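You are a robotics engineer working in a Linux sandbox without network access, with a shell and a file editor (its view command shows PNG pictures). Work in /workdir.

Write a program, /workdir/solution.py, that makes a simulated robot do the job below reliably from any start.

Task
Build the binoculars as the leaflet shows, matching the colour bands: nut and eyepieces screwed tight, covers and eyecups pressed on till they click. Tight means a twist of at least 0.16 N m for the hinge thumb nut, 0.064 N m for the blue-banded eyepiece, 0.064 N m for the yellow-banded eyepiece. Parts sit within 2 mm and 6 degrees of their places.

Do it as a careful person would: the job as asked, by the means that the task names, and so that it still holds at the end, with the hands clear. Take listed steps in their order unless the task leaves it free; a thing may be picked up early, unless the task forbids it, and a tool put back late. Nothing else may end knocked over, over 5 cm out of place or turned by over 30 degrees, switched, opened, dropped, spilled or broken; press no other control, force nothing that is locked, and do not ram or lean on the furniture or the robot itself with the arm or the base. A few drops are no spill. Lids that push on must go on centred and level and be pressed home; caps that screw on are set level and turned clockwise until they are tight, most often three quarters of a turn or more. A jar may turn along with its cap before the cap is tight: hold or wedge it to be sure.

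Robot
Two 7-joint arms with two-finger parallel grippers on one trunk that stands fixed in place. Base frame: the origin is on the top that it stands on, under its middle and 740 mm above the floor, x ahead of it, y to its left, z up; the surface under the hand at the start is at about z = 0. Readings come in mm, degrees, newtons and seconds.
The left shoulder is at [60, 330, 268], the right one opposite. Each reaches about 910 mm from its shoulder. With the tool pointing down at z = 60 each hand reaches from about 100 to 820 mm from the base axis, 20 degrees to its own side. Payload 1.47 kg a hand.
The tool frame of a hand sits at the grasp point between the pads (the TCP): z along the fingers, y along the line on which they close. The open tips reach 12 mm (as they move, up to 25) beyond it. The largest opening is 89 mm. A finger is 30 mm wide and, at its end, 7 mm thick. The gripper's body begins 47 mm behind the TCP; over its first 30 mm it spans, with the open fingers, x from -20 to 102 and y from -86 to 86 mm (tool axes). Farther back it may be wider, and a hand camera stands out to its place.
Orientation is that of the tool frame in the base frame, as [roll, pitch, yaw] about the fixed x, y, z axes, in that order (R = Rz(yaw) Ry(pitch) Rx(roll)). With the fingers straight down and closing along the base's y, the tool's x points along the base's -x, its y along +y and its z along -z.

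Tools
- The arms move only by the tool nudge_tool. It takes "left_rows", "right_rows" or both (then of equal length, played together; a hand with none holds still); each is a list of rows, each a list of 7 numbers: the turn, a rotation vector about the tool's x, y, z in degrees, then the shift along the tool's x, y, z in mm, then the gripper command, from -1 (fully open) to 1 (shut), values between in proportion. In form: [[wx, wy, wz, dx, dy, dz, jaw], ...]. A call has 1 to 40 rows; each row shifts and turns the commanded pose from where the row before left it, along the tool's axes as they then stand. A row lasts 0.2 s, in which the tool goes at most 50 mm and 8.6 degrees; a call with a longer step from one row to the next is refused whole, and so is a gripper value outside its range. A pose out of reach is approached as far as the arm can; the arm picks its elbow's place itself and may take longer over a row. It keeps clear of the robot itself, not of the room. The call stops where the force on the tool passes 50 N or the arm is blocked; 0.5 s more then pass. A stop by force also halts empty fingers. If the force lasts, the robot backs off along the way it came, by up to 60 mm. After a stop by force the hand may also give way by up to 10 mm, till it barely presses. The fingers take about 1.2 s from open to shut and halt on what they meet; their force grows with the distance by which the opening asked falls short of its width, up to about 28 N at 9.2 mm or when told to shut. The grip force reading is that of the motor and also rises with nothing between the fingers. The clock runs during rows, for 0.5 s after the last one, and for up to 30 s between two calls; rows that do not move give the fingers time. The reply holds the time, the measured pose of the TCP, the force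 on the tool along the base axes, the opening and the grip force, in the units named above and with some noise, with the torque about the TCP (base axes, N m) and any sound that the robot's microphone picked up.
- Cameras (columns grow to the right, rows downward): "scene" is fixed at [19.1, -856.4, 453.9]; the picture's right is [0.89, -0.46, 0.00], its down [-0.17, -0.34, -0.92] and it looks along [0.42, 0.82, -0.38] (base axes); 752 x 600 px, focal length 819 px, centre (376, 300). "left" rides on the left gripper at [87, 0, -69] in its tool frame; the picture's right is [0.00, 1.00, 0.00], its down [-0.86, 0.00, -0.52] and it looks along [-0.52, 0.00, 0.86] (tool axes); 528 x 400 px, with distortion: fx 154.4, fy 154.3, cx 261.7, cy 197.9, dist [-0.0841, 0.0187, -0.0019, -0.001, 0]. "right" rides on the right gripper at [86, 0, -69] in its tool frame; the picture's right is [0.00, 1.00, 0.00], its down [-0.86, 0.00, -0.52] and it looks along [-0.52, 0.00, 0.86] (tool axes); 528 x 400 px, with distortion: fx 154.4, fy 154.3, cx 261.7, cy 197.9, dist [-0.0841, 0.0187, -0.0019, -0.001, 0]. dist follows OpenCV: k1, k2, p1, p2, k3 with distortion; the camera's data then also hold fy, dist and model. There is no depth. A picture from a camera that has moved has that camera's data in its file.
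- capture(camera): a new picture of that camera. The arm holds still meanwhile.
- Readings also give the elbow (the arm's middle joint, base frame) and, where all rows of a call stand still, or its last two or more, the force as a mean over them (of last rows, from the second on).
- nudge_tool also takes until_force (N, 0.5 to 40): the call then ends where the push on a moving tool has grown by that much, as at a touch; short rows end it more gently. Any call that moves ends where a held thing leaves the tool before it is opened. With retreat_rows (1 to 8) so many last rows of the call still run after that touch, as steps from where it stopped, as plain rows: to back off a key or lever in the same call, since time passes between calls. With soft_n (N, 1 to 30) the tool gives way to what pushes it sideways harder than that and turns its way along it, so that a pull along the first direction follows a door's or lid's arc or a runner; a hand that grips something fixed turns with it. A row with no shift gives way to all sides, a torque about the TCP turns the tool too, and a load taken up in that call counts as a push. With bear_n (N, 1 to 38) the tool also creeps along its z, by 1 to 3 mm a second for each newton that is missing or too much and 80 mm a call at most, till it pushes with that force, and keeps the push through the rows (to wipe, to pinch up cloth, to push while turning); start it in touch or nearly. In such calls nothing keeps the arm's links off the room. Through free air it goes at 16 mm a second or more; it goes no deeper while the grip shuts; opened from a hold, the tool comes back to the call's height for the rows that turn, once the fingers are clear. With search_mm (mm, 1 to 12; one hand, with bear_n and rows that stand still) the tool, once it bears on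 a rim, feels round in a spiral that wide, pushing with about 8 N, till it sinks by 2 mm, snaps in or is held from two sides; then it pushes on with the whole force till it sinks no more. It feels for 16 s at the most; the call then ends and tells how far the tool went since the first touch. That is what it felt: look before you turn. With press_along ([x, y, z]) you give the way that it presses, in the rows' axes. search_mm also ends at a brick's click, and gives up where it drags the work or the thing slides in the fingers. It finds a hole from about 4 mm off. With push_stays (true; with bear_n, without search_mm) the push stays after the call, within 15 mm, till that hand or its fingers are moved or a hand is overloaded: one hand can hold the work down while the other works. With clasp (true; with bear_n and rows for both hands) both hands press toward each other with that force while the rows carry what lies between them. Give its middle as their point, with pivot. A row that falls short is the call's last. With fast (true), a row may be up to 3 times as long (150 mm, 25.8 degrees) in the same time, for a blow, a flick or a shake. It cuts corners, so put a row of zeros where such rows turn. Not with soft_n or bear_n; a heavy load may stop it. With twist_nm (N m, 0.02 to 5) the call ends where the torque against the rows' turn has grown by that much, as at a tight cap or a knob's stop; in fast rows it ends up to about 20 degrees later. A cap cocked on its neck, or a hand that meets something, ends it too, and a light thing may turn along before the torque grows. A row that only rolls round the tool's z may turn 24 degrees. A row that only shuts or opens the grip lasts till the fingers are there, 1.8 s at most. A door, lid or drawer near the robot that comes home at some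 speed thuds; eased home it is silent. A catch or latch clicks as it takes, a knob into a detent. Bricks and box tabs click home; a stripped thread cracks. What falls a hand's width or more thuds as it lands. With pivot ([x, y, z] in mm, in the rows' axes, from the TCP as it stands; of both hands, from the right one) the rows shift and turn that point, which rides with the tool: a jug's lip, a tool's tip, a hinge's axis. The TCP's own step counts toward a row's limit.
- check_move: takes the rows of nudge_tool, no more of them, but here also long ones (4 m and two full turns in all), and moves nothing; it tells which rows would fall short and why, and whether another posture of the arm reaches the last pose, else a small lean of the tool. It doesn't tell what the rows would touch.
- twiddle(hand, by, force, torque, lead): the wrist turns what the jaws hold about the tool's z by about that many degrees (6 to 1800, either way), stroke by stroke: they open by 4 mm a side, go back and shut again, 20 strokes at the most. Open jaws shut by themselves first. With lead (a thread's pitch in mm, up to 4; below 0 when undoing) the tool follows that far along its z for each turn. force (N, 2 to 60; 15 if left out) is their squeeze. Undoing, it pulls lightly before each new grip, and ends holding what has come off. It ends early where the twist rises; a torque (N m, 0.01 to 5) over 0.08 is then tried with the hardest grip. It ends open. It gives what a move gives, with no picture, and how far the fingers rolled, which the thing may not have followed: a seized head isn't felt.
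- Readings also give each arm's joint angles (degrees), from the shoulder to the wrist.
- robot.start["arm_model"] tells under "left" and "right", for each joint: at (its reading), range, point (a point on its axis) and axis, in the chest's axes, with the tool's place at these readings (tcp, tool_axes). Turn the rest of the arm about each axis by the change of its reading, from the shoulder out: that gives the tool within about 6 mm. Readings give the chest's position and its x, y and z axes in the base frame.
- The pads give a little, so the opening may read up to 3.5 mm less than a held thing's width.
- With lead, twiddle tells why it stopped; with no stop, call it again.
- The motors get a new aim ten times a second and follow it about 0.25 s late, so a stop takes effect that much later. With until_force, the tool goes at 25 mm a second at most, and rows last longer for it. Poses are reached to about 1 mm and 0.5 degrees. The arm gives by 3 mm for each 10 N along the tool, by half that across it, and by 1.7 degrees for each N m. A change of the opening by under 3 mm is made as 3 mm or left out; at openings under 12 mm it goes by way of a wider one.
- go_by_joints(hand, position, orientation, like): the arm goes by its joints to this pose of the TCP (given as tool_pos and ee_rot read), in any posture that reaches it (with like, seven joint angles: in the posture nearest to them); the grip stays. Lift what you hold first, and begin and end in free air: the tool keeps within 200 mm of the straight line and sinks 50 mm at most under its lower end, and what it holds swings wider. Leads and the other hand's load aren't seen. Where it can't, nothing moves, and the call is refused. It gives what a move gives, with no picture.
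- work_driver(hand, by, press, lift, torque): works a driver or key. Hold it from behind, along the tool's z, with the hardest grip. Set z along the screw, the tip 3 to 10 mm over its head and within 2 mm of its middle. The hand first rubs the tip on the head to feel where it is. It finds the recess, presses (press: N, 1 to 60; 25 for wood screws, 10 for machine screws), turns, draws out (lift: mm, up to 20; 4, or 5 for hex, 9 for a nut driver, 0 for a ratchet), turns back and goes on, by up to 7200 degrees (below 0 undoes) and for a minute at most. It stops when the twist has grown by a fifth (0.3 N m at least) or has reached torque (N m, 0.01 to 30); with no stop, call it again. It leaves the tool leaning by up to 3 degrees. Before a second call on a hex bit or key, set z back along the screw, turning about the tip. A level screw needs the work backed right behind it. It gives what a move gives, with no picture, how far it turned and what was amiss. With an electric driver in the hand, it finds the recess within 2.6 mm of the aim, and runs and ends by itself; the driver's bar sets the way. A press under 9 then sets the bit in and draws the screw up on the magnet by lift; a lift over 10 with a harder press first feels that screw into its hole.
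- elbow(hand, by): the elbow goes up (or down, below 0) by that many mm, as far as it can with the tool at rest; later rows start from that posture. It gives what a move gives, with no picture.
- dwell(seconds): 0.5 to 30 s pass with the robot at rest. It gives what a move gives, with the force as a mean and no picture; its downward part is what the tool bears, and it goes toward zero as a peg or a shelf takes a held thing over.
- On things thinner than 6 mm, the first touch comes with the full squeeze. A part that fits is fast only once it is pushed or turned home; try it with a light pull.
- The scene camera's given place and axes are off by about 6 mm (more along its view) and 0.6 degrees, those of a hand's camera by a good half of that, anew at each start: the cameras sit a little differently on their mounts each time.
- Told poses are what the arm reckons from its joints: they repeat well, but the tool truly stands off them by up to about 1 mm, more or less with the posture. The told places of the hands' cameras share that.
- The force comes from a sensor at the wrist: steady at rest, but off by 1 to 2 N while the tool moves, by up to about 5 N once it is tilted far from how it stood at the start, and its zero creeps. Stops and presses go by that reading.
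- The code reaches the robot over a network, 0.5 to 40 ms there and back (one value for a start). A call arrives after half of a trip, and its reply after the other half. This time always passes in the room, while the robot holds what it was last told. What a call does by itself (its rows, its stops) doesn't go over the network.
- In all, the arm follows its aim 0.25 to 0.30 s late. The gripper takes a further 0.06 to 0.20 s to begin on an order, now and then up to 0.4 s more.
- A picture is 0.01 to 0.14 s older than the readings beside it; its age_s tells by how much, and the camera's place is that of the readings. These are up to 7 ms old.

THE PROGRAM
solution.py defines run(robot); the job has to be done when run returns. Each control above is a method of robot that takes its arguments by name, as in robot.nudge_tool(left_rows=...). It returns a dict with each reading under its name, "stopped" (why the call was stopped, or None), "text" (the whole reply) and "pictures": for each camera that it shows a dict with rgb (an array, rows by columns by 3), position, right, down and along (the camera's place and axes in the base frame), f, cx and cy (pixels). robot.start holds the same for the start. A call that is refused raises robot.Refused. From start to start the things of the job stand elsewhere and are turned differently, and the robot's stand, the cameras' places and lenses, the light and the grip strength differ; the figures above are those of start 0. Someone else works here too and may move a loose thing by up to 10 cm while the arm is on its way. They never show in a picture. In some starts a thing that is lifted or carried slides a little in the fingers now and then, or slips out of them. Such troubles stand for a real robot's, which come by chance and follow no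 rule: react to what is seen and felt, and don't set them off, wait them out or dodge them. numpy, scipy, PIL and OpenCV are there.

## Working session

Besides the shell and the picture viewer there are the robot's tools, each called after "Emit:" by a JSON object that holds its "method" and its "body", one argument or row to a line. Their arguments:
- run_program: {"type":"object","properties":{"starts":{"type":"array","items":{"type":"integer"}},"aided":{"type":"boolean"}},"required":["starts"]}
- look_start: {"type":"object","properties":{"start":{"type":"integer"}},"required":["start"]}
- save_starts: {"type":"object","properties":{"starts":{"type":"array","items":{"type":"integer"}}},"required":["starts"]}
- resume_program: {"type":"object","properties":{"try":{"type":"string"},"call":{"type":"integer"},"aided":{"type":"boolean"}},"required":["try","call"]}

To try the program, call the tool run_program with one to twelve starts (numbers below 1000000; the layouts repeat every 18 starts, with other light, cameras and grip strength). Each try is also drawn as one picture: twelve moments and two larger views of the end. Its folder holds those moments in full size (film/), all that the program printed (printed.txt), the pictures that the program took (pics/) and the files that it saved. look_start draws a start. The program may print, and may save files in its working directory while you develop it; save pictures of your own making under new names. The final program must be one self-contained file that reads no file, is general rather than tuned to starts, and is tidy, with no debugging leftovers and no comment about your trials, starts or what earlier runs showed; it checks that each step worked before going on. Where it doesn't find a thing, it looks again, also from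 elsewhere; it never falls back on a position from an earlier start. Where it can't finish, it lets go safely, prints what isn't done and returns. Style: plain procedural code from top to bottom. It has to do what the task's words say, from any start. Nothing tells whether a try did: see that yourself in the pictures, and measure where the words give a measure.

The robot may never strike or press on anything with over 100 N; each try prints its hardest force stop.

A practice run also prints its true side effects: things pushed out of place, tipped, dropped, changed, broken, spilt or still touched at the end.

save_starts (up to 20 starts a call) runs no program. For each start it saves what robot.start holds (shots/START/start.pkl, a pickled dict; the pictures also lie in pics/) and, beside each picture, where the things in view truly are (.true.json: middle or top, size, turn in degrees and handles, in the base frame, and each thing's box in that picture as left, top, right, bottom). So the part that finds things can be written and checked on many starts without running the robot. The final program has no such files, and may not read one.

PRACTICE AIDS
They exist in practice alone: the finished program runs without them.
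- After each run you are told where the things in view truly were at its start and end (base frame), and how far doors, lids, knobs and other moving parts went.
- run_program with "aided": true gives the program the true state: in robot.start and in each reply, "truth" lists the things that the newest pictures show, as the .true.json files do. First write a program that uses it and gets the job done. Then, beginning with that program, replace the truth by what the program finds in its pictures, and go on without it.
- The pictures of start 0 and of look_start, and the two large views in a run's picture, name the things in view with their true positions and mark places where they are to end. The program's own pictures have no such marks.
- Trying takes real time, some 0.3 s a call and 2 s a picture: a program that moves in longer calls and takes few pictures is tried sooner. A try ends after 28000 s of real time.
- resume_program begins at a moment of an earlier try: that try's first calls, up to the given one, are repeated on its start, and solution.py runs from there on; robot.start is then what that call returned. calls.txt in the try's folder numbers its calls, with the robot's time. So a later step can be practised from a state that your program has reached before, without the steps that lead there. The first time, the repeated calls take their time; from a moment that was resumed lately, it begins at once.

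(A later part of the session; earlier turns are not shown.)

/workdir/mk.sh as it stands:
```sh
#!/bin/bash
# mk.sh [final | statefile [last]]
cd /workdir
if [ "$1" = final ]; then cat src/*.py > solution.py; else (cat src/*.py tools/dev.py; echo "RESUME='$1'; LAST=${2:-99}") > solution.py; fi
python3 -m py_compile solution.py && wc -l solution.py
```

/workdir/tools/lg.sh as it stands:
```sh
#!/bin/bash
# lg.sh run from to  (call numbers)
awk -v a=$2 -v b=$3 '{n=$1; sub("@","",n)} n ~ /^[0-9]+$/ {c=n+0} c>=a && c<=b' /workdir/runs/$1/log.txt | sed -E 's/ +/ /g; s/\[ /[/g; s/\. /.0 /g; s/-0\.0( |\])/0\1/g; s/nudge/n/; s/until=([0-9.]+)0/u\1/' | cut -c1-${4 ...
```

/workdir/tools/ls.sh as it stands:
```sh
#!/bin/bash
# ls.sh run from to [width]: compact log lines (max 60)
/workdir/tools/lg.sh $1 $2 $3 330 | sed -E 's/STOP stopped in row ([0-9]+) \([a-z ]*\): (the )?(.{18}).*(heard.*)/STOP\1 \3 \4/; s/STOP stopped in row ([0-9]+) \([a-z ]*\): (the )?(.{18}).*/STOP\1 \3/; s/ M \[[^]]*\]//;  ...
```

```bash
cd /workdir && for r in 039_start329 041_start371 036_start320; do echo "== $r"; grep "heard" runs/$r/log.txt | sed -E 's/ +/ /g; s/\.0\b//g; s/STOP.*heard/heard/' | cut -c1-150; done; tools/ls.sh 039_start329 832 846 150 20; tools/ls.sh 041_start371 988 1000 150 20
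```

```text
== 039_start329
 453 840s l nudge2 [316.5 -54.7 101.4] [89.6 -0.1 0.2] F [-5.1 6.3 16.1] M [0, 0.18, -0.06] gap 59.1 heard: snap
 540 988s r nudge9 [ 315.3 -146.1 158. ] [139. 0.2 -0.1] F [ 0. -0.2 -0.1] M [0.06, -0.01, -0.01] gap 44.7 q [ 9 -28 26 153 16 54 -116] heard: snap
 839 1508s l nudge2 [305.8 -65.3 183.6] [-90.1 -0. 0.1] F [-2.9 3.6 19.7] M [0.17, 0.31, 0] gap 24.9 heard: pop
 840 1509s l nudge2 [306. -65.1 183.5] [-90.1 0.1 0.1] F [-3.5 3.3 20.9] M [0.11, 0.32, 0] gap 24.9 heard: snap
 842 1511s l nudge2 [305.7 -64.4 182.5] [-90.2 0.3 0.1] F [-4. 2.5 26.5] M [0.06, 0.43, 0.01] gap 25.2 heard: snap
 884 1567s r nudge2 [ 305.8 -135.9 183.1] [-89.9 -0.1 0.3] F [-5. -1.2 20.5] M [0.07, 0.38, -0.01] gap 24.9 heard: snap
== 041_start371
 655 1407s l nudge2 [265.8 -3.3 100.5] [89.8 0.3 0.1] F [-4. 6.2 14.8] M [0.15, 0.29, -0.11] gap 59.2 heard: snap
 714 1518s l nudge2 [265.2 -96.4 100.5] [-90. -0. -0.1] F [-4. 3.4 14.1] M [0.11, 0.31, 0.02] gap 59.2 heard: snap
 995 2016s l nudge2 [254.6 -13.5 183.6] [-89.8 0.8 0. ] F [-2.3 2.7 25.6] M [0.04, 0.12, 0.01] gap 25.2 heard: pop
 996 2016s l nudge2 [254.9 -13.4 183.5] [-89.9 1. 0. ] F [-3.7 3.1 29.3] M [0, 0.14, 0] gap 25.5 heard: snap
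 997 2018s l nudge2 [254.4 -13.3 182.6] [-89.9 0.8 0. ] F [-5.1 1.5 30.8] M [0.03, 0.12, 0.04] gap 24.9 heard: snap
 1061 2111s r nudge2 [259.3 -85.5 181.7] [-90. -0.3 0.7] F [-1.8 -0.6 25.1] M [-0.09, 0.01, 0] gap 24.9 heard: snap
== 036_start320
 577 1190s r nudge2 [315.8 97.2 99.6] [90.1 -0.1 0. ] F [-2.3 -4.8 18.6] M [-0.18, 0.28, -0.06] gap 59.2 heard: snap
 627 1286s l nudge2 [316.5 4.4 100.1] [90.2 -0.1 -0.1] F [-4.3 2.1 16.9] M [0.3, 0.12, 0.08] gap 59.2 heard: snap
 854 1684s l nudge2 [305.2 85. 182.9] [90.3 -0.1 -0.2] F [-3.3 1. 17.4] M [0.18, 0.25, 0.02] gap 24.3 heard: snap
 893 1743s r nudge2 [305.8 14. 182.4] [-89.9 -0.3 0. ] F [-1.5 -3.8 20.3] M [-0.18, 0.28, -0.02] gap 24.3 heard: snap, pop
 894 1744s r nudge2 [305.9 14. 182.3] [-89.8 -0.4 0. ] F [-2.2 -2.6 21.9] M [-0.14, 0.34, -0.04] gap 24.8 heard: snap
 832 1500s l n3 [305 -64.6 207.9] [-90 0.3 -0.1] F [0.6 -0.1 -0.7] gap 23.7 
 833 1502s l n7 u4 [304.4 -64.1 188.9] [-90 0.3 -0.1] F [0.9 0.1 -1.1] gap 23.7 
 834 1504s l n11 u2.5 [304.9 -64.6 184 ] [-90 0.3 -0.1] F [0.5 0.3 -0.6] gap 23.7 STOP8 force on the tool 
@834 1504s touch_top left eyecup [-11 36 141.] -> -0.26
 835 1504s l n2 [305.2 -64.7 183.9] [-90.1 -0.1 0.1] F [0.1 0.4 3.6] gap 23.7 
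 836 1506s l n2 [305.2 -64.7 183.9] [-90.1 0 0.2] F [0.1 0 7 ] gap 23.7 
 837 1506s l n2 [305.5 -65.2 183.8] [-90.1 0 0.1] F [-1.3 2 12 ] gap 24 
 838 1507s l n2 [305.6 -65.2 183.7] [-90.1 0 0.1] F [-2 2.1 15.5] gap 24.3 
 839 1508s l n2 [305.8 -65.3 183.6] [-90.1 0 0.1] F [-2.9 3.6 19.7] gap 24.9 heard: pop
 840 1509s l n2 [306 -65.1 183.5] [-90.1 0.1 0.1] F [-3.5 3.3 20.9] gap 24.9 heard: snap
 841 1510s l n2 [306 -65 183.4] [-90.1 0.3 0.3] F [-3.2 2.9 24.1] gap 25.2 
 842 1511s l n2 [305.7 -64.4 182.5] [-90.2 0.3 0.1] F [-4 2.5 26.5] gap 25.2 heard: snap
 843 1513s l n8 [305.1 -64.2 183 ] [-90.1 0 0.1] F [0.7 -1.1 2.9] gap 23.7 q [3 3 56 123 -3 56 -29] 
@843 1513s push left [-11 36 141.] 40 3 -> None
 844 1514s l n4 [304.2 -62.5 201.7] [-90 -0.1 0 ] F [0.7 0.2 -1.2] gap 23.7 STOP3 held thing left th
 845 1516s l n5 [304.7 -63.9 228.2] [-90 -0.1 0.1] F [0.7 0.1 -1.4] gap 23.7 
@845 1516s press_home left eyecup [-11 36 141.] 3 -> -0.26
@845 1516s fit_held [-11 36 141.] 146 -> True
@845 1516s do_step eyecup [-11 36 141.] 146 -> True
 988 2009s l n11 u2.5 [253.9 -14 184.1] [-89.8 0.1 0 ] F [0.1 0.3 0.9] gap 24.1 STOP7 force on the tool 
@988 2009s touch_top left eyecup [-11 36 141.] -> 0.79
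 989 2010s l n2 [253.9 -14.3 184 ] [-89.8 0.1 0 ] F [0 2.4 5.2] gap 24.1 
 990 2011s l n2 [254.2 -14.3 183.9] [-89.9 0.1 0 ] F [-1.8 3.4 9.6] gap 24.1 
 991 2012s l n2 [254.1 -14.2 183.9] [-89.8 0.3 0 ] F [-1.3 3.6 13.3] gap 24.4 
 992 2013s l n2 [254.2 -14.1 183.8] [-89.8 0.5 0 ] F [-1.9 2.3 16.6] gap 24.4 
 993 2014s l n2 [254.2 -14 183.7] [-89.8 0.6 0 ] F [-1.5 2.5 20.1] gap 24.9 
 994 2015s l n2 [254.4 -13.8 183.6] [-89.8 0.7 0 ] F [-2.3 1.9 21.9] gap 24.9 
 995 2016s l n2 [254.6 -13.5 183.6] [-89.8 0.8 0 ] F [-2.3 2.7 25.6] gap 25.2 heard: pop
 996 2016s l n2 [254.9 -13.4 183.5] [-89.9 1 0 ] F [-3.7 3.1 29.3] gap 25.5 heard: snap
 997 2018s l n2 [254.4 -13.3 182.6] [-89.9 0.8 0 ] F [-5.1 1.5 30.8] gap 24.9 heard: snap
 998 2020s l n9 [251.7 -13.9 183.4] [-90.4 0.1 -0.4] F [0.1 0.6 0.4] gap 23.5 q [-44 33 112 135 -34 64 -2] STOP9 held thing left th
@998 2020s push left [-11 36 141.] 40 3 -> None
 999 2022s l n4 [252.1 -13.8 228.7] [-90.4 0.2 -0.3] F [0.6 0.5 0.3] gap 23.5 
@999 2022s press_home left eyecup [-11 36 141.] 3 -> 0.79
@999 2022s fit_held [-11 36 141.] 146 -> True
@999 2022s do_step eyecup [-11 36 141.] 146 -> True
```

```bash
cd /workdir && ./mk.sh
```

```text
1763 solution.py
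```

Emit:
{"method": "run_program", "body": {
  "starts": [533,551,569],
  "aided": false
}}

```text
start 533: the program ran to its end; ended at 1503 s after 798 calls; force stops 0; side effects: none; picture: runs/051_start533/film.png
truly, at the start (base frame, mm): hinge collar middle [339.0, 98.0, 7.0], turned 178.0 degrees; red hinge ring middle [231.0, -319.0, 5.0], turned 1.0 degrees; mounted prism middle [254.0, 182.0, 10.0], turned -36.0 degrees; bare prism middle [48.0, 103.0, 10.0], turned 39.0 degrees; dioptre ring middle [317.0, 330.0, 5.0], turned 166.0 degrees; mounted prism middle [151.0, -51.0, 10.0], turned 74.0 degrees; bare prism middle [229.0, -457.0, 10.0], turned -47.0 degrees; dioptre ring middle [365.0, -415.0, 5.0], turned 144.0 degrees; hinge thumb nut middle [428.0, -90.0, 7.0], turned 127.0 degrees; blue-banded prism cover middle [448.0, 250.0, 29.0], turned 141.0 degrees; blue-banded eyepiece middle [167.0, 12.0, 12.0], turned -54.0 degrees; rubber eyecup middle [235.0, 82.0, 9.0], turned 172.0 degrees; yellow-banded prism cover middle [329.0, -234.0, 29.0], turned 72.0 degrees; yellow-banded eyepiece middle [342.0, 20.0, 12.0], turned 113.0 degrees; rubber eyecup middle [114.0, -131.0, 9.0], turned 178.0 degrees; binocular leaflet middle [584.0, -75.0, 133.0], turned -94.0 degrees
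truly, at the end (base frame, mm): red hinge ring middle [266.0, -50.0, 91.0], turned 8.0 degrees; dioptre ring middle [255.0, -86.0, 134.0], turned -89.0 degrees; dioptre ring middle [255.0, -14.0, 134.0], turned -66.0 degrees; hinge thumb nut middle [266.0, -50.0, 103.0], turned 158.0 degrees; blue-banded prism cover middle [266.0, -4.0, 94.0], turned -90.0 degrees; blue-banded eyepiece middle [255.0, -14.0, 128.0], turned -56.0 degrees; rubber eyecup middle [254.0, -86.0, 149.0], turned -13.0 degrees; yellow-banded prism cover middle [265.0, -96.0, 94.0], turned -90.0 degrees; yellow-banded eyepiece middle [254.0, -86.0, 128.0], turned 165.0 degrees; rubber eyecup middle [255.0, -14.0, 149.0], turned 165.0 degrees; binocular body middle [266.0, -50.0, 57.0], turned -90.0 degrees; binocular leaflet middle [584.0, -75.0, 133.0], turned -94.0 degrees
The binoculars are built.

start 551: the program ran to its end; ended at 1391 s after 719 calls; force stops 0; side effects: none; picture: runs/051_start551/film.png
truly, at the start (base frame, mm): hinge collar middle [339.0, 98.0, 7.0], turned 178.0 degrees; red hinge ring middle [231.0, -319.0, 5.0], turned 1.0 degrees; mounted prism middle [254.0, 182.0, 10.0], turned -36.0 degrees; bare prism middle [48.0, 103.0, 10.0], turned 39.0 degrees; dioptre ring middle [317.0, 330.0, 5.0], turned 166.0 degrees; mounted prism middle [151.0, -51.0, 10.0], turned 74.0 degrees; bare prism middle [229.0, -457.0, 10.0], turned -47.0 degrees; dioptre ring middle [365.0, -415.0, 5.0], turned 144.0 degrees; hinge thumb nut middle [428.0, -90.0, 7.0], turned 127.0 degrees; blue-banded prism cover middle [448.0, 250.0, 29.0], turned 141.0 degrees; blue-banded eyepiece middle [167.0, 12.0, 12.0], turned -54.0 degrees; rubber eyecup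 middle [235.0, 82.0, 9.0], turned 172.0 degrees; yellow-banded prism cover middle [329.0, -234.0, 29.0], turned 72.0 degrees; yellow-banded eyepiece middle [342.0, 20.0, 12.0], turned 113.0 degrees; rubber eyecup middle [114.0, -131.0, 9.0], turned 178.0 degrees; binocular body middle [266.0, -50.0, 57.0], turned -90.0 degrees
truly, at the end (base frame, mm): red hinge ring middle [266.0, -51.0, 91.0], turned 46.0 degrees; dioptre ring middle [255.0, -86.0, 134.0], turned 27.0 degrees; dioptre ring middle [255.0, -15.0, 134.0], turned -126.0 degrees; hinge thumb nut middle [266.0, -50.0, 103.0], turned 159.0 degrees; blue-banded prism cover middle [266.0, -4.0, 94.0], turned -90.0 degrees; blue-banded eyepiece middle [255.0, -15.0, 128.0], turned -57.0 degrees; rubber eyecup middle [255.0, -87.0, 149.0], turned -15.0 degrees; yellow-banded prism cover middle [266.0, -96.0, 94.0], turned -90.0 degrees; yellow-banded eyepiece middle [255.0, -87.0, 128.0], turned -178.0 degrees; rubber eyecup middle [255.0, -15.0, 149.0], turned 164.0 degrees; binocular body middle [266.0, -50.0, 57.0], turned -90.0 degrees; binocular leaflet middle [584.0, -75.0, 133.0], turned -94.0 degrees
The binoculars are built.

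start 569: the program ran to its end; ended at 1415 s after 738 calls; force stops 0; side effects: none; picture: runs/051_start569/film.png
truly, at the start (base frame, mm): hinge collar middle [339.0, 98.0, 7.0], turned 178.0 degrees; red hinge ring middle [231.0, -319.0, 5.0], turned 1.0 degrees; mounted prism middle [254.0, 182.0, 10.0], turned -36.0 degrees; dioptre ring middle [317.0, 330.0, 5.0], turned 166.0 degrees; mounted prism middle [151.0, -51.0, 10.0], turned 74.0 degrees; bare prism middle [229.0, -457.0, 10.0], turned -47.0 degrees; dioptre ring middle [365.0, -415.0, 5.0], turned 144.0 degrees; hinge thumb nut middle [428.0, -90.0, 7.0], turned 127.0 degrees; blue-banded prism cover middle [448.0, 250.0, 29.0], turned 141.0 degrees; blue-banded eyepiece middle [167.0, 12.0, 12.0], turned -54.0 degrees; rubber eyecup middle [235.0, 82.0, 9.0], turned 172.0 degrees; yellow-banded prism cover middle [329.0, -234.0, 29.0], turned 72.0 degrees; yellow-banded eyepiece middle [342.0, 20.0, 12.0], turned 113.0 degrees; rubber eyecup middle [114.0, -131.0, 9.0], turned 178.0 degrees; binocular leaflet middle [584.0, -75.0, 133.0], turned -94.0 degrees; binocular body middle [266.0, -50.0, 57.0], turned -90.0 degrees
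truly, at the end (base frame, mm): red hinge ring middle [267.0, -50.0, 91.0], turned 48.0 degrees; dioptre ring middle [255.0, -86.0, 134.0], turned 30.0 degrees; dioptre ring middle [256.0, -14.0, 134.0], turned -127.0 degrees; hinge thumb nut middle [266.0, -50.0, 103.0], turned 158.0 degrees; blue-banded prism cover middle [266.0, -4.0, 94.0], turned -90.0 degrees; blue-banded eyepiece middle [255.0, -14.0, 127.0], turned -62.0 degrees; rubber eyecup middle [255.0, -86.0, 149.0], turned -11.0 degrees; yellow-banded prism cover middle [266.0, -96.0, 94.0], turned -90.0 degrees; yellow-banded eyepiece middle [255.0, -86.0, 128.0], turned 47.0 degrees; rubber eyecup middle [255.0, -14.0, 148.0], turned 165.0 degrees; binocular body middle [266.0, -50.0, 57.0], turned -90.0 degrees; binocular leaflet middle [584.0, -75.0, 133.0], turned -94.0 degrees
The binoculars are built.
```

```bash
cd /workdir && ./mk.sh final; for r in runs/051_start*; do echo "== $r"; grep -i "heard" $r/log.txt | sed -E 's/ +/ /g; s/\.0\b//g; s/STOP.*heard/heard/' | cut -c1-150; done
```

```text
1675 solution.py
== runs/051_start533
 388 735s l nudge2 [265.8 -4.6 100.9] [89.8 0.1 0.1] F [-3.6 4.6 16.1] M [0.28, 0.12, 0.02] gap 59.3 heard: snap
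 441 846s r nudge2 [266.2 -95.2 101.4] [90.2 0.2 0.3] F [-5.9 -3.4 16. ] M [-0.14, 0.37, 0.08] gap 58.8 heard: snap
 738 1399s l nudge2 [255. -13.5 182.6] [-90.4 0.5 -0.2] F [-7. -0.1 27.5] M [0.24, 0.34, 0] gap 25.7 heard: snap
 794 1497s r nudge2 [255.1 -86. 182.7] [-89.9 -0. 0. ] F [-3.7 -0.7 17.8] M [-0.2, 0.41, -0.01] gap 24.7 heard: snap
== runs/051_start551
 345 700s l nudge2 [266.4 -4. 101.1] [89.8 -0.1 -0.1] F [-4.8 7.5 17. ] M [0.08, 0.14, -0.04] gap 58.9 heard: snap
 413 827s l nudge2 [266.1 -97.3 130.8] [-41.1 0.1 0. ] F [-2.9 4.9 20.8] M [0.11, 0.08, -0.02] gap 48.3 heard: snap
 661 1300s l nudge2 [254.5 -13.1 182.3] [-90.1 0.6 0.2] F [-4.6 1.6 20.2] M [0.08, 0.16, 0.03] gap 25 heard: snap
 715 1384s r nudge2 [255.6 -85.9 182.4] [-89.7 -0. 0.3] F [-2.4 -2.2 18.2] M [-0.1, 0.22, -0.01] gap 24.3 heard: snap
== runs/051_start569
 353 708s l nudge2 [266.3 -4.6 99.1] [89.8 -0. 0. ] F [-4.1 7.1 16.7] M [0.02, 0.07, 0.01] gap 59.1 heard: snap
 423 837s l nudge2 [265.5 -96.9 132.3] [-41.2 0.3 0.1] F [-3.5 5.4 23.5] M [0.19, 0.11, 0.07] gap 42.7 heard: snap
 677 1310s l nudge2 [255.9 -14.4 183.1] [-90. 0.5 0. ] F [-2. 4.4 24.2] M [0.13, 0.03, 0.02] gap 24.8 heard: pop
 678 1310s l nudge2 [255.6 -13.8 182.3] [-90. 0.7 -0.1] F [-2.1 2.6 24. ] M [0.05, 0.15, 0.03] gap 24.8 heard: snap, snap
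 734 1409s r nudge2 [255.6 -86.1 181.7] [-90. -0.4 0.4] F [-2.8 -1.5 16.6] M [0.11, 0.08, -0.01] gap 32.9 heard: snap
```

```bash
cd /workdir && cmp solution.py solution_050_final.py && echo "final build in place"
```

```text
final build in place
```

Emit:
{"method": "run_program", "body": {
  "starts": [540,541,542,543,544,545,546,547,548,549,550,552],
  "aided": false
}}

```text
start 540: the program ran to its end; ended at 1944 s after 1045 calls; force stops 1, the hardest at 52 N; side effects: none; picture: runs/052_start540/film.png
truly, at the start (base frame, mm): hinge collar middle [410.0, 177.0, 7.0], turned 132.0 degrees; red hinge ring middle [388.0, -234.0, 5.0], turned -170.0 degrees; mounted prism middle [215.0, 195.0, 10.0], turned -47.0 degrees; bare prism middle [333.0, 180.0, 10.0], turned -53.0 degrees; dioptre ring middle [255.0, 339.0, 5.0], turned 156.0 degrees; mounted prism middle [393.0, -154.0, 10.0], turned 120.0 degrees; bare prism middle [404.0, -423.0, 10.0], turned -170.0 degrees; dioptre ring middle [410.0, -327.0, 5.0], turned -97.0 degrees; hinge thumb nut middle [112.0, -84.0, 7.0], turned -93.0 degrees; blue-banded prism cover middle [407.0, 16.0, 29.0], turned -116.0 degrees; blue-banded eyepiece middle [334.0, -171.0, 12.0], turned 135.0 degrees; rubber eyecup middle [108.0, 204.0, 9.0], turned -23.0 degrees; yellow-banded prism cover middle [277.0, -363.0, 29.0], turned 39.0 degrees; yellow-banded eyepiece middle [182.0, -222.0, 12.0], turned -157.0 degrees; rubber eyecup middle [429.0, -89.0, 9.0], turned 156.0 degrees; binocular body middle [316.0, -50.0, 57.0], turned -90.0 degrees
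truly, at the end (base frame, mm): dioptre ring middle [306.0, -86.0, 134.0], turned -179.0 degrees; blue-banded prism cover middle [317.0, -3.0, 94.0], turned -90.0 degrees; yellow-banded prism cover middle [317.0, -96.0, 94.0], turned -90.0 degrees; rubber eyecup middle [306.0, -13.0, 149.0], turned -162.0 degrees; ribbed grip ring middle [355.0, -990.0, 13.0], turned -90.0 degrees
The red ring had to be set down again.
The mounted prism had to be set down again.
The blue cover couldn't be taken.
The dioptre ring got out of the fingers.
Not done: a cover or an eyecup not heard to click

start 541: the program ran to its end; ended at 1863 s after 929 calls; force stops 0; side effects: none; picture: runs/052_start541/film.png
truly, at the start (base frame, mm): hinge collar middle [411.0, 106.0, 7.0], turned -173.0 degrees; red hinge ring middle [243.0, -137.0, 5.0], turned -106.0 degrees; mounted prism middle [230.0, 337.0, 10.0], turned 45.0 degrees; bare prism middle [339.0, 224.0, 10.0], turned 158.0 degrees; dioptre ring middle [451.0, 231.0, 5.0], turned 139.0 degrees; mounted prism middle [170.0, 33.0, 10.0], turned -142.0 degrees; bare prism middle [488.0, -194.0, 10.0], turned -122.0 degrees; dioptre ring middle [182.0, -310.0, 5.0], turned 130.0 degrees; hinge thumb nut middle [297.0, -175.0, 7.0], turned 153.0 degrees; blue-banded prism cover middle [449.0, 393.0, 29.0], turned 72.0 degrees; blue-banded eyepiece middle [232.0, 123.0, 12.0], turned 79.0 degrees; rubber eyecup middle [405.0, -119.0, 9.0], turned -32.0 degrees; yellow-banded prism cover middle [365.0, -356.0, 29.0], turned 43.0 degrees; yellow-banded eyepiece middle [174.0, -132.0, 12.0], turned -62.0 degrees; rubber eyecup middle [397.0, -37.0, 9.0], turned 160.0 degrees; binocular body middle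 [316.0, 0.0, 57.0], turned -90.0 degrees
truly, at the end (base frame, mm): red hinge ring middle [315.0, 0.0, 91.0], turned 150.0 degrees; dioptre ring middle [305.0, 35.0, 134.0], turned 19.0 degrees; dioptre ring middle [305.0, -36.0, 134.0], turned -89.0 degrees; hinge thumb nut middle [315.0, 0.0, 103.0], turned -132.0 degrees; blue-banded prism cover middle [315.0, 46.0, 94.0], turned -90.0 degrees; blue-banded eyepiece middle [304.0, 36.0, 128.0], turned -97.0 degrees; rubber eyecup middle [304.0, 36.0, 149.0], turned 47.0 degrees; yellow-banded prism cover middle [316.0, -46.0, 94.0], turned -90.0 degrees; yellow-banded eyepiece middle [304.0, -36.0, 128.0], turned -36.0 degrees; rubber eyecup middle [304.0, -36.0, 149.0], turned 74.0 degrees; binocular body middle [315.0, 0.0, 57.0], turned -90.0 degrees; binocular leaflet middle [601.0, 58.0, 133.0], turned -90.0 degrees
The red ring couldn't be taken.
The bare prism had to be set down again.
The dioptre ring got out of the fingers.
The binoculars are built.

start 542: the program ran to its end; ended at 1692 s after 853 calls; force stops 0; side effects: none; picture: runs/052_start542/film.png
truly, at the start (base frame, mm): hinge collar middle [499.0, 238.0, 7.0], turned 168.0 degrees; red hinge ring middle [434.0, -379.0, 5.0], turned -117.0 degrees; mounted prism middle [333.0, 194.0, 10.0], turned 56.0 degrees; bare prism middle [237.0, -65.0, 10.0], turned -145.0 degrees; dioptre ring middle [305.0, 93.0, 5.0], turned 4.0 degrees; mounted prism middle [217.0, -2.0, 10.0], turned -24.0 degrees; bare prism middle [453.0, -58.0, 10.0], turned -60.0 degrees; dioptre ring middle [308.0, -206.0, 5.0], turned 115.0 degrees; hinge thumb nut middle [374.0, -193.0, 7.0], turned -8.0 degrees; blue-banded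 prism cover middle [405.0, 63.0, 29.0], turned -146.0 degrees; blue-banded eyepiece middle [352.0, 285.0, 12.0], turned 83.0 degrees; rubber eyecup middle [200.0, 180.0, 9.0], turned -149.0 degrees; yellow-banded prism cover middle [223.0, -202.0, 29.0], turned -123.0 degrees; yellow-banded eyepiece middle [415.0, -149.0, 12.0], turned -6.0 degrees; rubber eyecup middle [265.0, -417.0, 9.0], turned -82.0 degrees; binocular body middle [316.0, -50.0, 57.0], turned -90.0 degrees
truly, at the end (base frame, mm): hinge collar middle [316.0, -50.0, 79.0], turned 79.0 degrees; red hinge ring middle [316.0, -50.0, 91.0], turned 151.0 degrees; dioptre ring middle [305.0, -86.0, 134.0], turned -56.0 degrees; dioptre ring middle [305.0, -14.0, 134.0], turned 70.0 degrees; hinge thumb nut middle [316.0, -50.0, 103.0], turned 123.0 degrees; blue-banded prism cover middle [315.0, -4.0, 94.0], turned -90.0 degrees; blue-banded eyepiece middle [304.0, -14.0, 128.0], turned 163.0 degrees; rubber eyecup middle [304.0, -14.0, 149.0], turned -75.0 degrees; yellow-banded prism cover middle [316.0, -96.0, 94.0], turned -90.0 degrees; yellow-banded eyepiece middle [305.0, -86.0, 128.0], turned -59.0 degrees; rubber eyecup middle [305.0, -86.0, 149.0], turned -78.0 degrees; binocular body middle [316.0, -50.0, 57.0], turned -90.0 degrees; binocular leaflet middle [608.0, -139.0, 133.0], turned -85.0 degrees
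The nut couldn't be taken.
The binoculars are built.

start 543: the program ran to its end; ended at 2031 s after 1005 calls; force stops 0; side effects: none; picture: runs/052_start543/film.png
truly, at the start (base frame, mm): hinge collar middle [278.0, 322.0, 7.0], turned -72.0 degrees; red hinge ring middle [255.0, -103.0, 5.0], turned -45.0 degrees; mounted prism middle [306.0, 200.0, 10.0], turned 52.0 degrees; bare prism middle [243.0, -25.0, 10.0], turned -73.0 degrees; dioptre ring middle [417.0, 47.0, 5.0], turned 89.0 degrees; mounted prism middle [411.0, -132.0, 10.0], turned -16.0 degrees; bare prism middle [369.0, 175.0, 10.0], turned -105.0 degrees; dioptre ring middle [313.0, -75.0, 5.0], turned 164.0 degrees; hinge thumb nut middle [444.0, 196.0, 7.0], turned -5.0 degrees; blue-banded prism cover middle [440.0, 297.0, 29.0], turned 29.0 degrees; blue-banded eyepiece middle [174.0, 345.0, 12.0], turned -127.0 degrees; rubber eyecup middle [332.0, 294.0, 9.0], turned 22.0 degrees; yellow-banded prism cover middle [317.0, -307.0, 29.0], turned -47.0 degrees; yellow-banded eyepiece middle [176.0, 20.0, 12.0], turned -174.0 degrees; rubber eyecup middle [420.0, -239.0, 9.0], turned -68.0 degrees; binocular body middle [316.0, 50.0, 57.0], turned -90.0 degrees
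truly, at the end (base frame, mm): red hinge ring middle [316.0, 50.0, 91.0], turned 27.0 degrees; dioptre ring middle [305.0, 86.0, 134.0], turned 90.0 degrees; dioptre ring middle [304.0, 14.0, 134.0], turned -13.0 degrees; hinge thumb nut middle [316.0, 51.0, 103.0], turned 165.0 degrees; blue-banded prism cover middle [316.0, 97.0, 94.0], turned -90.0 degrees; blue-banded eyepiece middle [305.0, 87.0, 127.0], turned 153.0 degrees; rubber eyecup middle [304.0, 15.0, 149.0], turned 80.0 degrees; yellow-banded prism cover middle [315.0, 5.0, 94.0], turned -90.0 degrees; yellow-banded eyepiece middle [304.0, 15.0, 128.0], turned 155.0 degrees; rubber eyecup middle [305.0, 87.0, 149.0], turned -9.0 degrees; binocular body middle [316.0, 51.0, 57.0], turned -90.0 degrees; binocular leaflet middle [636.0, -14.0, 133.0], turned -94.0 degrees
The red ring couldn't be taken.
The bare prism wasn't found within reach.
The bare prism wasn't found within reach.
The bare prism couldn't be taken.
The binoculars are built.

start 544: the program ran to its end; ended at 1656 s after 842 calls; force stops 0; side effects: none; picture: runs/052_start544/film.png
truly, at the start (base frame, mm): hinge collar middle [217.0, -200.0, 7.0], turned 4.0 degrees; red hinge ring middle [405.0, -108.0, 5.0], turned -47.0 degrees; mounted prism middle [463.0, -37.0, 10.0], turned 5.0 degrees; bare prism middle [234.0, 308.0, 10.0], turned 17.0 degrees; dioptre ring middle [162.0, 272.0, 5.0], turned -77.0 degrees; mounted prism middle [149.0, -94.0, 10.0], turned -170.0 degrees; bare prism middle [503.0, -353.0, 10.0], turned 169.0 degrees; dioptre ring middle [238.0, -12.0, 5.0], turned 16.0 degrees; hinge thumb nut middle [234.0, -271.0, 7.0], turned -14.0 degrees; blue-banded prism cover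 middle [125.0, 93.0, 29.0], turned -156.0 degrees; blue-banded eyepiece middle [386.0, -187.0, 12.0], turned 15.0 degrees; rubber eyecup middle [224.0, 97.0, 9.0], turned 158.0 degrees; yellow-banded prism cover middle [412.0, -277.0, 29.0], turned 27.0 degrees; yellow-banded eyepiece middle [359.0, 121.0, 12.0], turned 90.0 degrees; rubber eyecup middle [327.0, -230.0, 9.0], turned -19.0 degrees; binocular body middle [316.0, -50.0, 57.0], turned -90.0 degrees
truly, at the end (base frame, mm): red hinge ring middle [316.0, -50.0, 91.0], turned -124.0 degrees; dioptre ring middle [305.0, -14.0, 134.0], turned -18.0 degrees; dioptre ring middle [304.0, -86.0, 134.0], turned 106.0 degrees; hinge thumb nut middle [316.0, -50.0, 103.0], turned 48.0 degrees; blue-banded prism cover middle [316.0, -4.0, 94.0], turned -90.0 degrees; blue-banded eyepiece middle [305.0, -14.0, 128.0], turned -146.0 degrees; rubber eyecup middle [305.0, -14.0, 149.0], turned -158.0 degrees; yellow-banded prism cover middle [315.0, -96.0, 94.0], turned -90.0 degrees; yellow-banded eyepiece middle [304.0, -86.0, 128.0], turned -36.0 degrees; rubber eyecup middle [304.0, -86.0, 149.0], turned -127.0 degrees; binocular body middle [316.0, -50.0, 57.0], turned -90.0 degrees; binocular leaflet middle [614.0, -25.0, 133.0], turned -94.0 degrees
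The blue cover couldn't be taken.
The binoculars are built.

start 545: the program ran to its end; ended at 1466 s after 752 calls; force stops 0; side effects: none; picture: runs/052_start545/film.png
truly, at the start (base frame, mm): hinge collar middle [463.0, -106.0, 7.0], turned 105.0 degrees; red hinge ring middle [375.0, -472.0, 5.0], turned -104.0 degrees; mounted prism middle [523.0, 179.0, 10.0], turned -175.0 degrees; bare prism middle [461.0, -31.0, 10.0], turned 21.0 degrees; dioptre ring middle [408.0, 86.0, 5.0], turned -161.0 degrees; mounted prism middle [280.0, -288.0, 10.0], turned -170.0 degrees; bare prism middle [218.0, -143.0, 10.0], turned -13.0 degrees; dioptre ring middle [320.0, -418.0, 5.0], turned -72.0 degrees; hinge thumb nut middle [478.0, -191.0, 7.0], turned 28.0 degrees; blue-banded prism cover middle [299.0, 189.0, 29.0], turned -14.0 degrees; blue-banded eyepiece middle [407.0, -160.0, 12.0], turned -32.0 degrees; rubber eyecup middle [225.0, 23.0, 9.0], turned -92.0 degrees; yellow-banded prism cover middle [231.0, -428.0, 29.0], turned -141.0 degrees; yellow-banded eyepiece middle [454.0, 23.0, 12.0], turned 100.0 degrees; rubber eyecup middle [387.0, -363.0, 9.0], turned 30.0 degrees; binocular body middle [316.0, -100.0, 57.0], turned -90.0 degrees
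truly, at the end (base frame, mm): red hinge ring middle [317.0, -100.0, 91.0], turned -1.0 degrees; dioptre ring middle [305.0, -64.0, 134.0], turned 65.0 degrees; dioptre ring middle [305.0, -136.0, 134.0], turned 152.0 degrees; hinge thumb nut middle [317.0, -100.0, 103.0], turned -68.0 degrees; blue-banded prism cover middle [317.0, -54.0, 94.0], turned -90.0 degrees; blue-banded eyepiece middle [306.0, -64.0, 127.0], turned 93.0 degrees; rubber eyecup middle [306.0, -64.0, 149.0], turned -92.0 degrees; yellow-banded prism cover middle [317.0, -146.0, 94.0], turned -90.0 degrees; yellow-banded eyepiece middle [306.0, -136.0, 128.0], turned 153.0 degrees; rubber eyecup middle [306.0, -136.0, 149.0], turned -91.0 degrees; binocular body middle [317.0, -100.0, 57.0], turned -90.0 degrees; binocular leaflet middle [616.0, -149.0, 133.0], turned -91.0 degrees
The collar couldn't be taken.
The binoculars are built.

start 546: the program ran to its end; ended at 1718 s after 865 calls; force stops 0; side effects: none; picture: runs/052_start546/film.png
truly, at the start (base frame, mm): hinge collar middle [408.0, 288.0, 7.0], turned -179.0 degrees; red hinge ring middle [455.0, -289.0, 5.0], turned -103.0 degrees; mounted prism middle [300.0, 325.0, 10.0], turned 154.0 degrees; bare prism middle [350.0, 247.0, 10.0], turned -68.0 degrees; dioptre ring middle [188.0, 60.0, 5.0], turned -89.0 degrees; mounted prism middle [373.0, -114.0, 10.0], turned -8.0 degrees; bare prism middle [276.0, -259.0, 10.0], turned -37.0 degrees; dioptre ring middle [391.0, -231.0, 5.0], turned 97.0 degrees; hinge thumb nut middle [425.0, -128.0, 7.0], turned 9.0 degrees; blue-banded prism cover middle [76.0, 176.0, 29.0], turned -98.0 degrees; blue-banded eyepiece middle [266.0, 196.0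, 12.0], turned 86.0 degrees; rubber eyecup middle [377.0, 24.0, 9.0], turned -148.0 degrees; yellow-banded prism cover middle [193.0, -293.0, 29.0], turned 104.0 degrees; yellow-banded eyepiece middle [152.0, -65.0, 12.0], turned -119.0 degrees; rubber eyecup middle [85.0, -65.0, 9.0], turned -163.0 degrees; binocular body middle [266.0, 0.0, 57.0], turned -90.0 degrees
truly, at the end (base frame, mm): hinge collar middle [266.0, -1.0, 79.0], turned 180.0 degrees; red hinge ring middle [266.0, -1.0, 91.0], turned -119.0 degrees; dioptre ring middle [255.0, -37.0, 134.0], turned -9.0 degrees; dioptre ring middle [256.0, 35.0, 134.0], turned -98.0 degrees; hinge thumb nut middle [266.0, -1.0, 103.0], turned -5.0 degrees; blue-banded prism cover middle [266.0, 45.0, 94.0], turned -90.0 degrees; blue-banded eyepiece middle [255.0, 35.0, 128.0], turned -180.0 degrees; rubber eyecup middle [255.0, -37.0, 149.0], turned -178.0 degrees; yellow-banded prism cover middle [267.0, -47.0, 94.0], turned -90.0 degrees; yellow-banded eyepiece middle [255.0, -37.0, 128.0], turned -49.0 degrees; rubber eyecup middle [255.0, 35.0, 149.0], turned -57.0 degrees; binocular body middle [266.0, -1.0, 57.0], turned -90.0 degrees; binocular leaflet middle [575.0, -16.0, 133.0], turned -84.0 degrees
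The mounted prism had to be set down again.
The blue cover couldn't be taken.
The binoculars are built.

start 547: the program ran to its end; ended at 2004 s after 985 calls; force stops 0; side effects: none; picture: runs/052_start547/film.png
truly, at the start (base frame, mm): hinge collar middle [505.0, 273.0, 7.0], turned 122.0 degrees; red hinge ring middle [270.0, -156.0, 5.0], turned -97.0 degrees; mounted prism middle [283.0, 15.0, 10.0], turned 0.0 degrees; bare prism middle [96.0, 28.0, 10.0], turned 149.0 degrees; dioptre ring middle [282.0, 244.0, 5.0], turned 157.0 degrees; mounted prism middle [394.0, -344.0, 10.0], turned -177.0 degrees; bare prism middle [33.0, -168.0, 10.0], turned -109.0 degrees; dioptre ring middle [345.0, -151.0, 5.0], turned 83.0 degrees; hinge thumb nut middle [321.0, 139.0, 7.0], turned -63.0 degrees; blue-banded prism cover middle [202.0, 356.0, 29.0], turned -108.0 degrees; blue-banded eyepiece middle [163.0, 233.0, 12.0], turned 54.0 degrees; rubber eyecup middle [133.0, 159.0, 9.0], turned 153.0 degrees; yellow-banded prism cover middle [339.0, -243.0, 29.0], turned 108.0 degrees; yellow-banded eyepiece middle [119.0, -188.0, 12.0], turned -93.0 degrees; rubber eyecup middle [284.0, -339.0, 9.0], turned 41.0 degrees; binocular leaflet middle [520.0, -67.0, 133.0], turned -96.0 degrees
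truly, at the end (base frame, mm): red hinge ring middle [216.0, 0.0, 91.0], turned 140.0 degrees; dioptre ring middle [205.0, -36.0, 134.0], turned -158.0 degrees; dioptre ring middle [205.0, 36.0, 134.0], turned 53.0 degrees; hinge thumb nut middle [216.0, 0.0, 103.0], turned 12.0 degrees; blue-banded prism cover middle [216.0, 46.0, 94.0], turned -90.0 degrees; blue-banded eyepiece middle [205.0, 36.0, 128.0], turned -132.0 degrees; rubber eyecup middle [205.0, 36.0, 149.0], turned -148.0 degrees; yellow-banded prism cover middle [216.0, -46.0, 94.0], turned -90.0 degrees; yellow-banded eyepiece middle [205.0, -36.0, 127.0], turned -116.0 degrees; rubber eyecup middle [205.0, -36.0, 149.0], turned 144.0 degrees; binocular body middle [216.0, 0.0, 57.0], turned -90.0 degrees; binocular leaflet middle [520.0, -67.0, 133.0], turned -96.0 degrees
The red ring couldn't be taken.
The binoculars are built.

start 548: the program ran to its end; ended at 2428 s after 1198 calls; force stops 0; side effects: none; picture: runs/052_start548/film.png
truly, at the start (base frame, mm): hinge collar middle [241.0, 367.0, 7.0], turned 144.0 degrees; red hinge ring middle [228.0, -17.0, 5.0], turned -30.0 degrees; mounted prism middle [113.0, 17.0, 10.0], turned 27.0 degrees; bare prism middle [121.0, 166.0, 10.0], turned -69.0 degrees; dioptre ring middle [311.0, 278.0, 5.0], turned -80.0 degrees; mounted prism middle [304.0, 106.0, 10.0], turned 13.0 degrees; bare prism middle [351.0, 197.0, 10.0], turned -46.0 degrees; dioptre ring middle [335.0, -171.0, 5.0], turned -19.0 degrees; hinge thumb nut middle [282.0, -240.0, 7.0], turned -151.0 degrees; blue-banded prism cover middle [206.0, 471.0, 29.0], turned 151.0 degrees; blue-banded eyepiece middle [284.0, 12.0, 12.0], turned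 -74.0 degrees; rubber eyecup middle [120.0, 81.0, 9.0], turned -80.0 degrees; yellow-banded prism cover middle [138.0, -167.0, 29.0], turned -15.0 degrees; yellow-banded eyepiece middle [292.0, -82.0, 12.0], turned 119.0 degrees; rubber eyecup middle [258.0, -178.0, 9.0], turned -108.0 degrees; binocular leaflet middle [506.0, 33.0, 133.0], turned -93.0 degrees
truly, at the end (base frame, mm): red hinge ring middle [216.0, 100.0, 91.0], turned -28.0 degrees; dioptre ring middle [205.0, 64.0, 134.0], turned 10.0 degrees; dioptre ring middle [206.0, 136.0, 134.0], turned -79.0 degrees; hinge thumb nut middle [216.0, 100.0, 103.0], turned -134.0 degrees; blue-banded prism cover middle [217.0, 146.0, 94.0], turned -91.0 degrees; blue-banded eyepiece middle [205.0, 136.0, 128.0], turned 179.0 degrees; rubber eyecup middle [205.0, 64.0, 149.0], turned -180.0 degrees; yellow-banded prism cover middle [216.0, 54.0, 94.0], turned -91.0 degrees; yellow-banded eyepiece middle [205.0, 64.0, 128.0], turned 125.0 degrees; rubber eyecup middle [205.0, 136.0, 149.0], turned 146.0 degrees; binocular body middle [216.0, 100.0, 57.0], turned -91.0 degrees; binocular leaflet middle [506.0, 33.0, 133.0], turned -93.0 degrees
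The mounted prism couldn't be taken.
The mounted prism couldn't be taken.
The bare prism couldn't be taken.
The yellow cover wasn't where it had been seen.
The yellow cover couldn't be taken.
The eyecup got out of the fingers.
The binoculars are built.

start 549: the program ran to its end; ended at 1547 s after 779 calls; force stops 0; side effects: none; picture: runs/052_start549/film.png
truly, at the start (base frame, mm): hinge collar middle [397.0, -233.0, 7.0], turned 164.0 degrees; red hinge ring middle [195.0, -330.0, 5.0], turned -76.0 degrees; mounted prism middle [311.0, 97.0, 10.0], turned -167.0 degrees; bare prism middle [226.0, 92.0, 10.0], turned 89.0 degrees; dioptre ring middle [409.0, 165.0, 5.0], turned -35.0 degrees; mounted prism middle [179.0, -100.0, 10.0], turned -138.0 degrees; bare prism middle [110.0, -47.0, 10.0], turned -157.0 degrees; dioptre ring middle [490.0, -46.0, 5.0], turned -75.0 degrees; hinge thumb nut middle [251.0, -139.0, 7.0], turned 136.0 degrees; blue-banded prism cover middle [188.0, 274.0, 29.0], turned -149.0 degrees; blue-banded eyepiece middle [134.0, 131.0, 12.0], turned 170.0 degrees; rubber eyecup middle [473.0, 53.0, 9.0], turned 100.0 degrees; yellow-banded prism cover middle [482.0, -293.0, 29.0], turned 124.0 degrees; yellow-banded eyepiece middle [206.0, -234.0, 12.0], turned 31.0 degrees; rubber eyecup middle [407.0, -98.0, 9.0], turned -70.0 degrees; binocular body middle [316.0, -50.0, 57.0], turned -90.0 degrees
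truly, at the end (base frame, mm): red hinge ring middle [316.0, -50.0, 91.0], turned 162.0 degrees; dioptre ring middle [306.0, -14.0, 134.0], turned -141.0 degrees; dioptre ring middle [305.0, -86.0, 134.0], turned -165.0 degrees; hinge thumb nut middle [316.0, -50.0, 103.0], turned 46.0 degrees; blue-banded prism cover middle [316.0, -4.0, 94.0], turned -90.0 degrees; blue-banded eyepiece middle [305.0, -14.0, 127.0], turned -101.0 degrees; rubber eyecup middle [305.0, -14.0, 149.0], turned 165.0 degrees; yellow-banded prism cover middle [316.0, -96.0, 94.0], turned -90.0 degrees; yellow-banded eyepiece middle [305.0, -86.0, 128.0], turned 163.0 degrees; rubber eyecup middle [305.0, -86.0, 149.0], turned 66.0 degrees; binocular body middle [316.0, -50.0, 57.0], turned -90.0 degrees; binocular leaflet middle [639.0, -17.0, 133.0], turned -91.0 degrees
The blue eyepiece couldn't be taken.
The binoculars are built.

start 550: the program ran to its end; ended at 1992 s after 1048 calls; force stops 0; side effects: none; picture: runs/052_start550/film.png
truly, at the start (base frame, mm): hinge collar middle [355.0, 222.0, 7.0], turned 87.0 degrees; red hinge ring middle [397.0, -86.0, 5.0], turned -21.0 degrees; bare prism middle [394.0, 314.0, 10.0], turned -155.0 degrees; dioptre ring middle [180.0, 250.0, 5.0], turned 123.0 degrees; mounted prism middle [277.0, -208.0, 10.0], turned -49.0 degrees; bare prism middle [493.0, -209.0, 10.0], turned 93.0 degrees; dioptre ring middle [247.0, -92.0, 5.0], turned 20.0 degrees; hinge thumb nut middle [135.0, -162.0, 7.0], turned -7.0 degrees; blue-banded prism cover middle [277.0, 114.0, 29.0], turned 100.0 degrees; blue-banded eyepiece middle [469.0, -89.0, 12.0], turned -20.0 degrees; rubber eyecup middle [472.0, -33.0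, 9.0], turned -92.0 degrees; yellow-banded prism cover middle [395.0, -275.0, 29.0], turned 3.0 degrees; yellow-banded eyepiece middle [358.0, 75.0, 12.0], turned 147.0 degrees; rubber eyecup middle [427.0, 74.0, 9.0], turned -95.0 degrees; binocular body middle [316.0, -50.0, 57.0], turned -90.0 degrees; binocular leaflet middle [635.0, -120.0, 133.0], turned -92.0 degrees
truly, at the end (base frame, mm): red hinge ring middle [316.0, -51.0, 91.0], turned -111.0 degrees; dioptre ring middle [305.0, -15.0, 134.0], turned 124.0 degrees; dioptre ring middle [305.0, -86.0, 134.0], turned 113.0 degrees; hinge thumb nut middle [316.0, -51.0, 103.0], turned 50.0 degrees; blue-banded prism cover middle [316.0, -5.0, 94.0], turned -90.0 degrees; blue-banded eyepiece middle [305.0, -15.0, 127.0], turned -57.0 degrees; rubber eyecup middle [305.0, -87.0, 149.0], turned 166.0 degrees; yellow-banded prism cover middle [316.0, -97.0, 94.0], turned -90.0 degrees; yellow-banded eyepiece middle [305.0, -87.0, 128.0], turned 171.0 degrees; rubber eyecup middle [305.0, -15.0, 149.0], turned -47.0 degrees; binocular body middle [316.0, -51.0, 57.0], turned -90.0 degrees; binocular leaflet middle [635.0, -120.0, 133.0], turned -92.0 degrees
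The mounted prism had to be set down again.
The dioptre ring had to be set down again.
The eyecup had to be set down again.
The binoculars are built.

start 552: the program ran to its end; ended at 1409 s after 734 calls; force stops 0; side effects: none; picture: runs/052_start552/film.png
truly, at the start (base frame, mm): hinge collar middle [467.0, 139.0, 7.0], turned 158.0 degrees; red hinge ring middle [447.0, -157.0, 5.0], turned 110.0 degrees; mounted prism middle [309.0, 292.0, 10.0], turned 89.0 degrees; bare prism middle [189.0, 261.0, 10.0], turned 160.0 degrees; dioptre ring middle [192.0, 162.0, 5.0], turned 144.0 degrees; mounted prism middle [121.0, 68.0, 10.0], turned 84.0 degrees; bare prism middle [372.0, -55.0, 10.0], turned -77.0 degrees; dioptre ring middle [114.0, -59.0, 5.0], turned -81.0 degrees; hinge thumb nut middle [398.0, 82.0, 7.0], turned -118.0 degrees; blue-banded prism cover middle [341.0, 478.0, 29.0], turned 103.0 degrees; blue-banded eyepiece middle [487.0, 489.0, 12.0], turned 157.0 degrees; rubber eyecup middle [462.0, 265.0, 9.0], turned -2.0 degrees; yellow-banded prism cover middle [180.0, -201.0, 29.0], turned -1.0 degrees; yellow-banded eyepiece middle [501.0, -76.0, 12.0], turned 105.0 degrees; rubber eyecup middle [299.0, -90.0, 9.0], turned 150.0 degrees; binocular body middle [316.0, 150.0, 57.0], turned -90.0 degrees
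truly, at the end (base frame, mm): red hinge ring middle [316.0, 150.0, 91.0], turned -164.0 degrees; dioptre ring middle [305.0, 186.0, 134.0], turned 159.0 degrees; dioptre ring middle [305.0, 114.0, 134.0], turned 38.0 degrees; hinge thumb nut middle [316.0, 150.0, 103.0], turned -11.0 degrees; blue-banded prism cover middle [316.0, 196.0, 94.0], turned -90.0 degrees; blue-banded eyepiece middle [305.0, 186.0, 128.0], turned -171.0 degrees; rubber eyecup middle [305.0, 114.0, 149.0], turned -122.0 degrees; yellow-banded prism cover middle [316.0, 104.0, 94.0], turned -90.0 degrees; yellow-banded eyepiece middle [305.0, 114.0, 128.0], turned 156.0 degrees; rubber eyecup middle [305.0, 186.0, 149.0], turned -45.0 degrees; binocular body middle [316.0, 150.0, 57.0], turned -90.0 degrees; binocular leaflet middle [629.0, 182.0, 133.0], turned -86.0 degrees
The binoculars are built.
```

```bash
cd /workdir && cmp solution.py solution_050_final.py
python3 - <<'EOF'
L=[l.split() for l in open('runs/052_start540/calls.txt')]
s=''; 
for l in L[600:]:
    c={'nudge_tool':'.','capture':'C','check_move':'k','go_by_joints':'J'}[l[3]]
    if int(l[0])%50==0: s+=f'\n{l[0]} {float(l[1]):.0f}s '
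    s+=c
print(s)
EOF
awk 'NF>4' runs/052_start540/calls.txt | head -5; ls runs/052_start540/film; grep -h "got out" runs/05[02]_start*/printed.txt | wc -l; grep -l "got out" runs/05[02]_start*/printed.txt | wc -l
```

```text
.................k....k.Jk..C..C...k......k.Jk..C
650 1337s ..C...k..........................k................
700 1432s ............k..................k..................
750 1492s .k.Jk..C..C...k.......k....k..C..C...k..k...C.C.C.
800 1577s C.C.C.Ck.J..C.C.C.C.C.C.Ck.k..C..C...k.......k....
850 1670s k.Jk..C..C...k.............k............k.k...C..C
900 1750s ...k..........k............k.J.k..................
950 1821s k..................k.................k..k.........
1000 1887s ........k.................k................k.J
00_0s.png
01_50s.png
02_117s.png
03_200s.png
04_316s.png
05_446s.png
06_682s.png
07_947s.png
08_1171s.png
09_1368s.png
10_1688s.png
11_1944s.png
9
5
```

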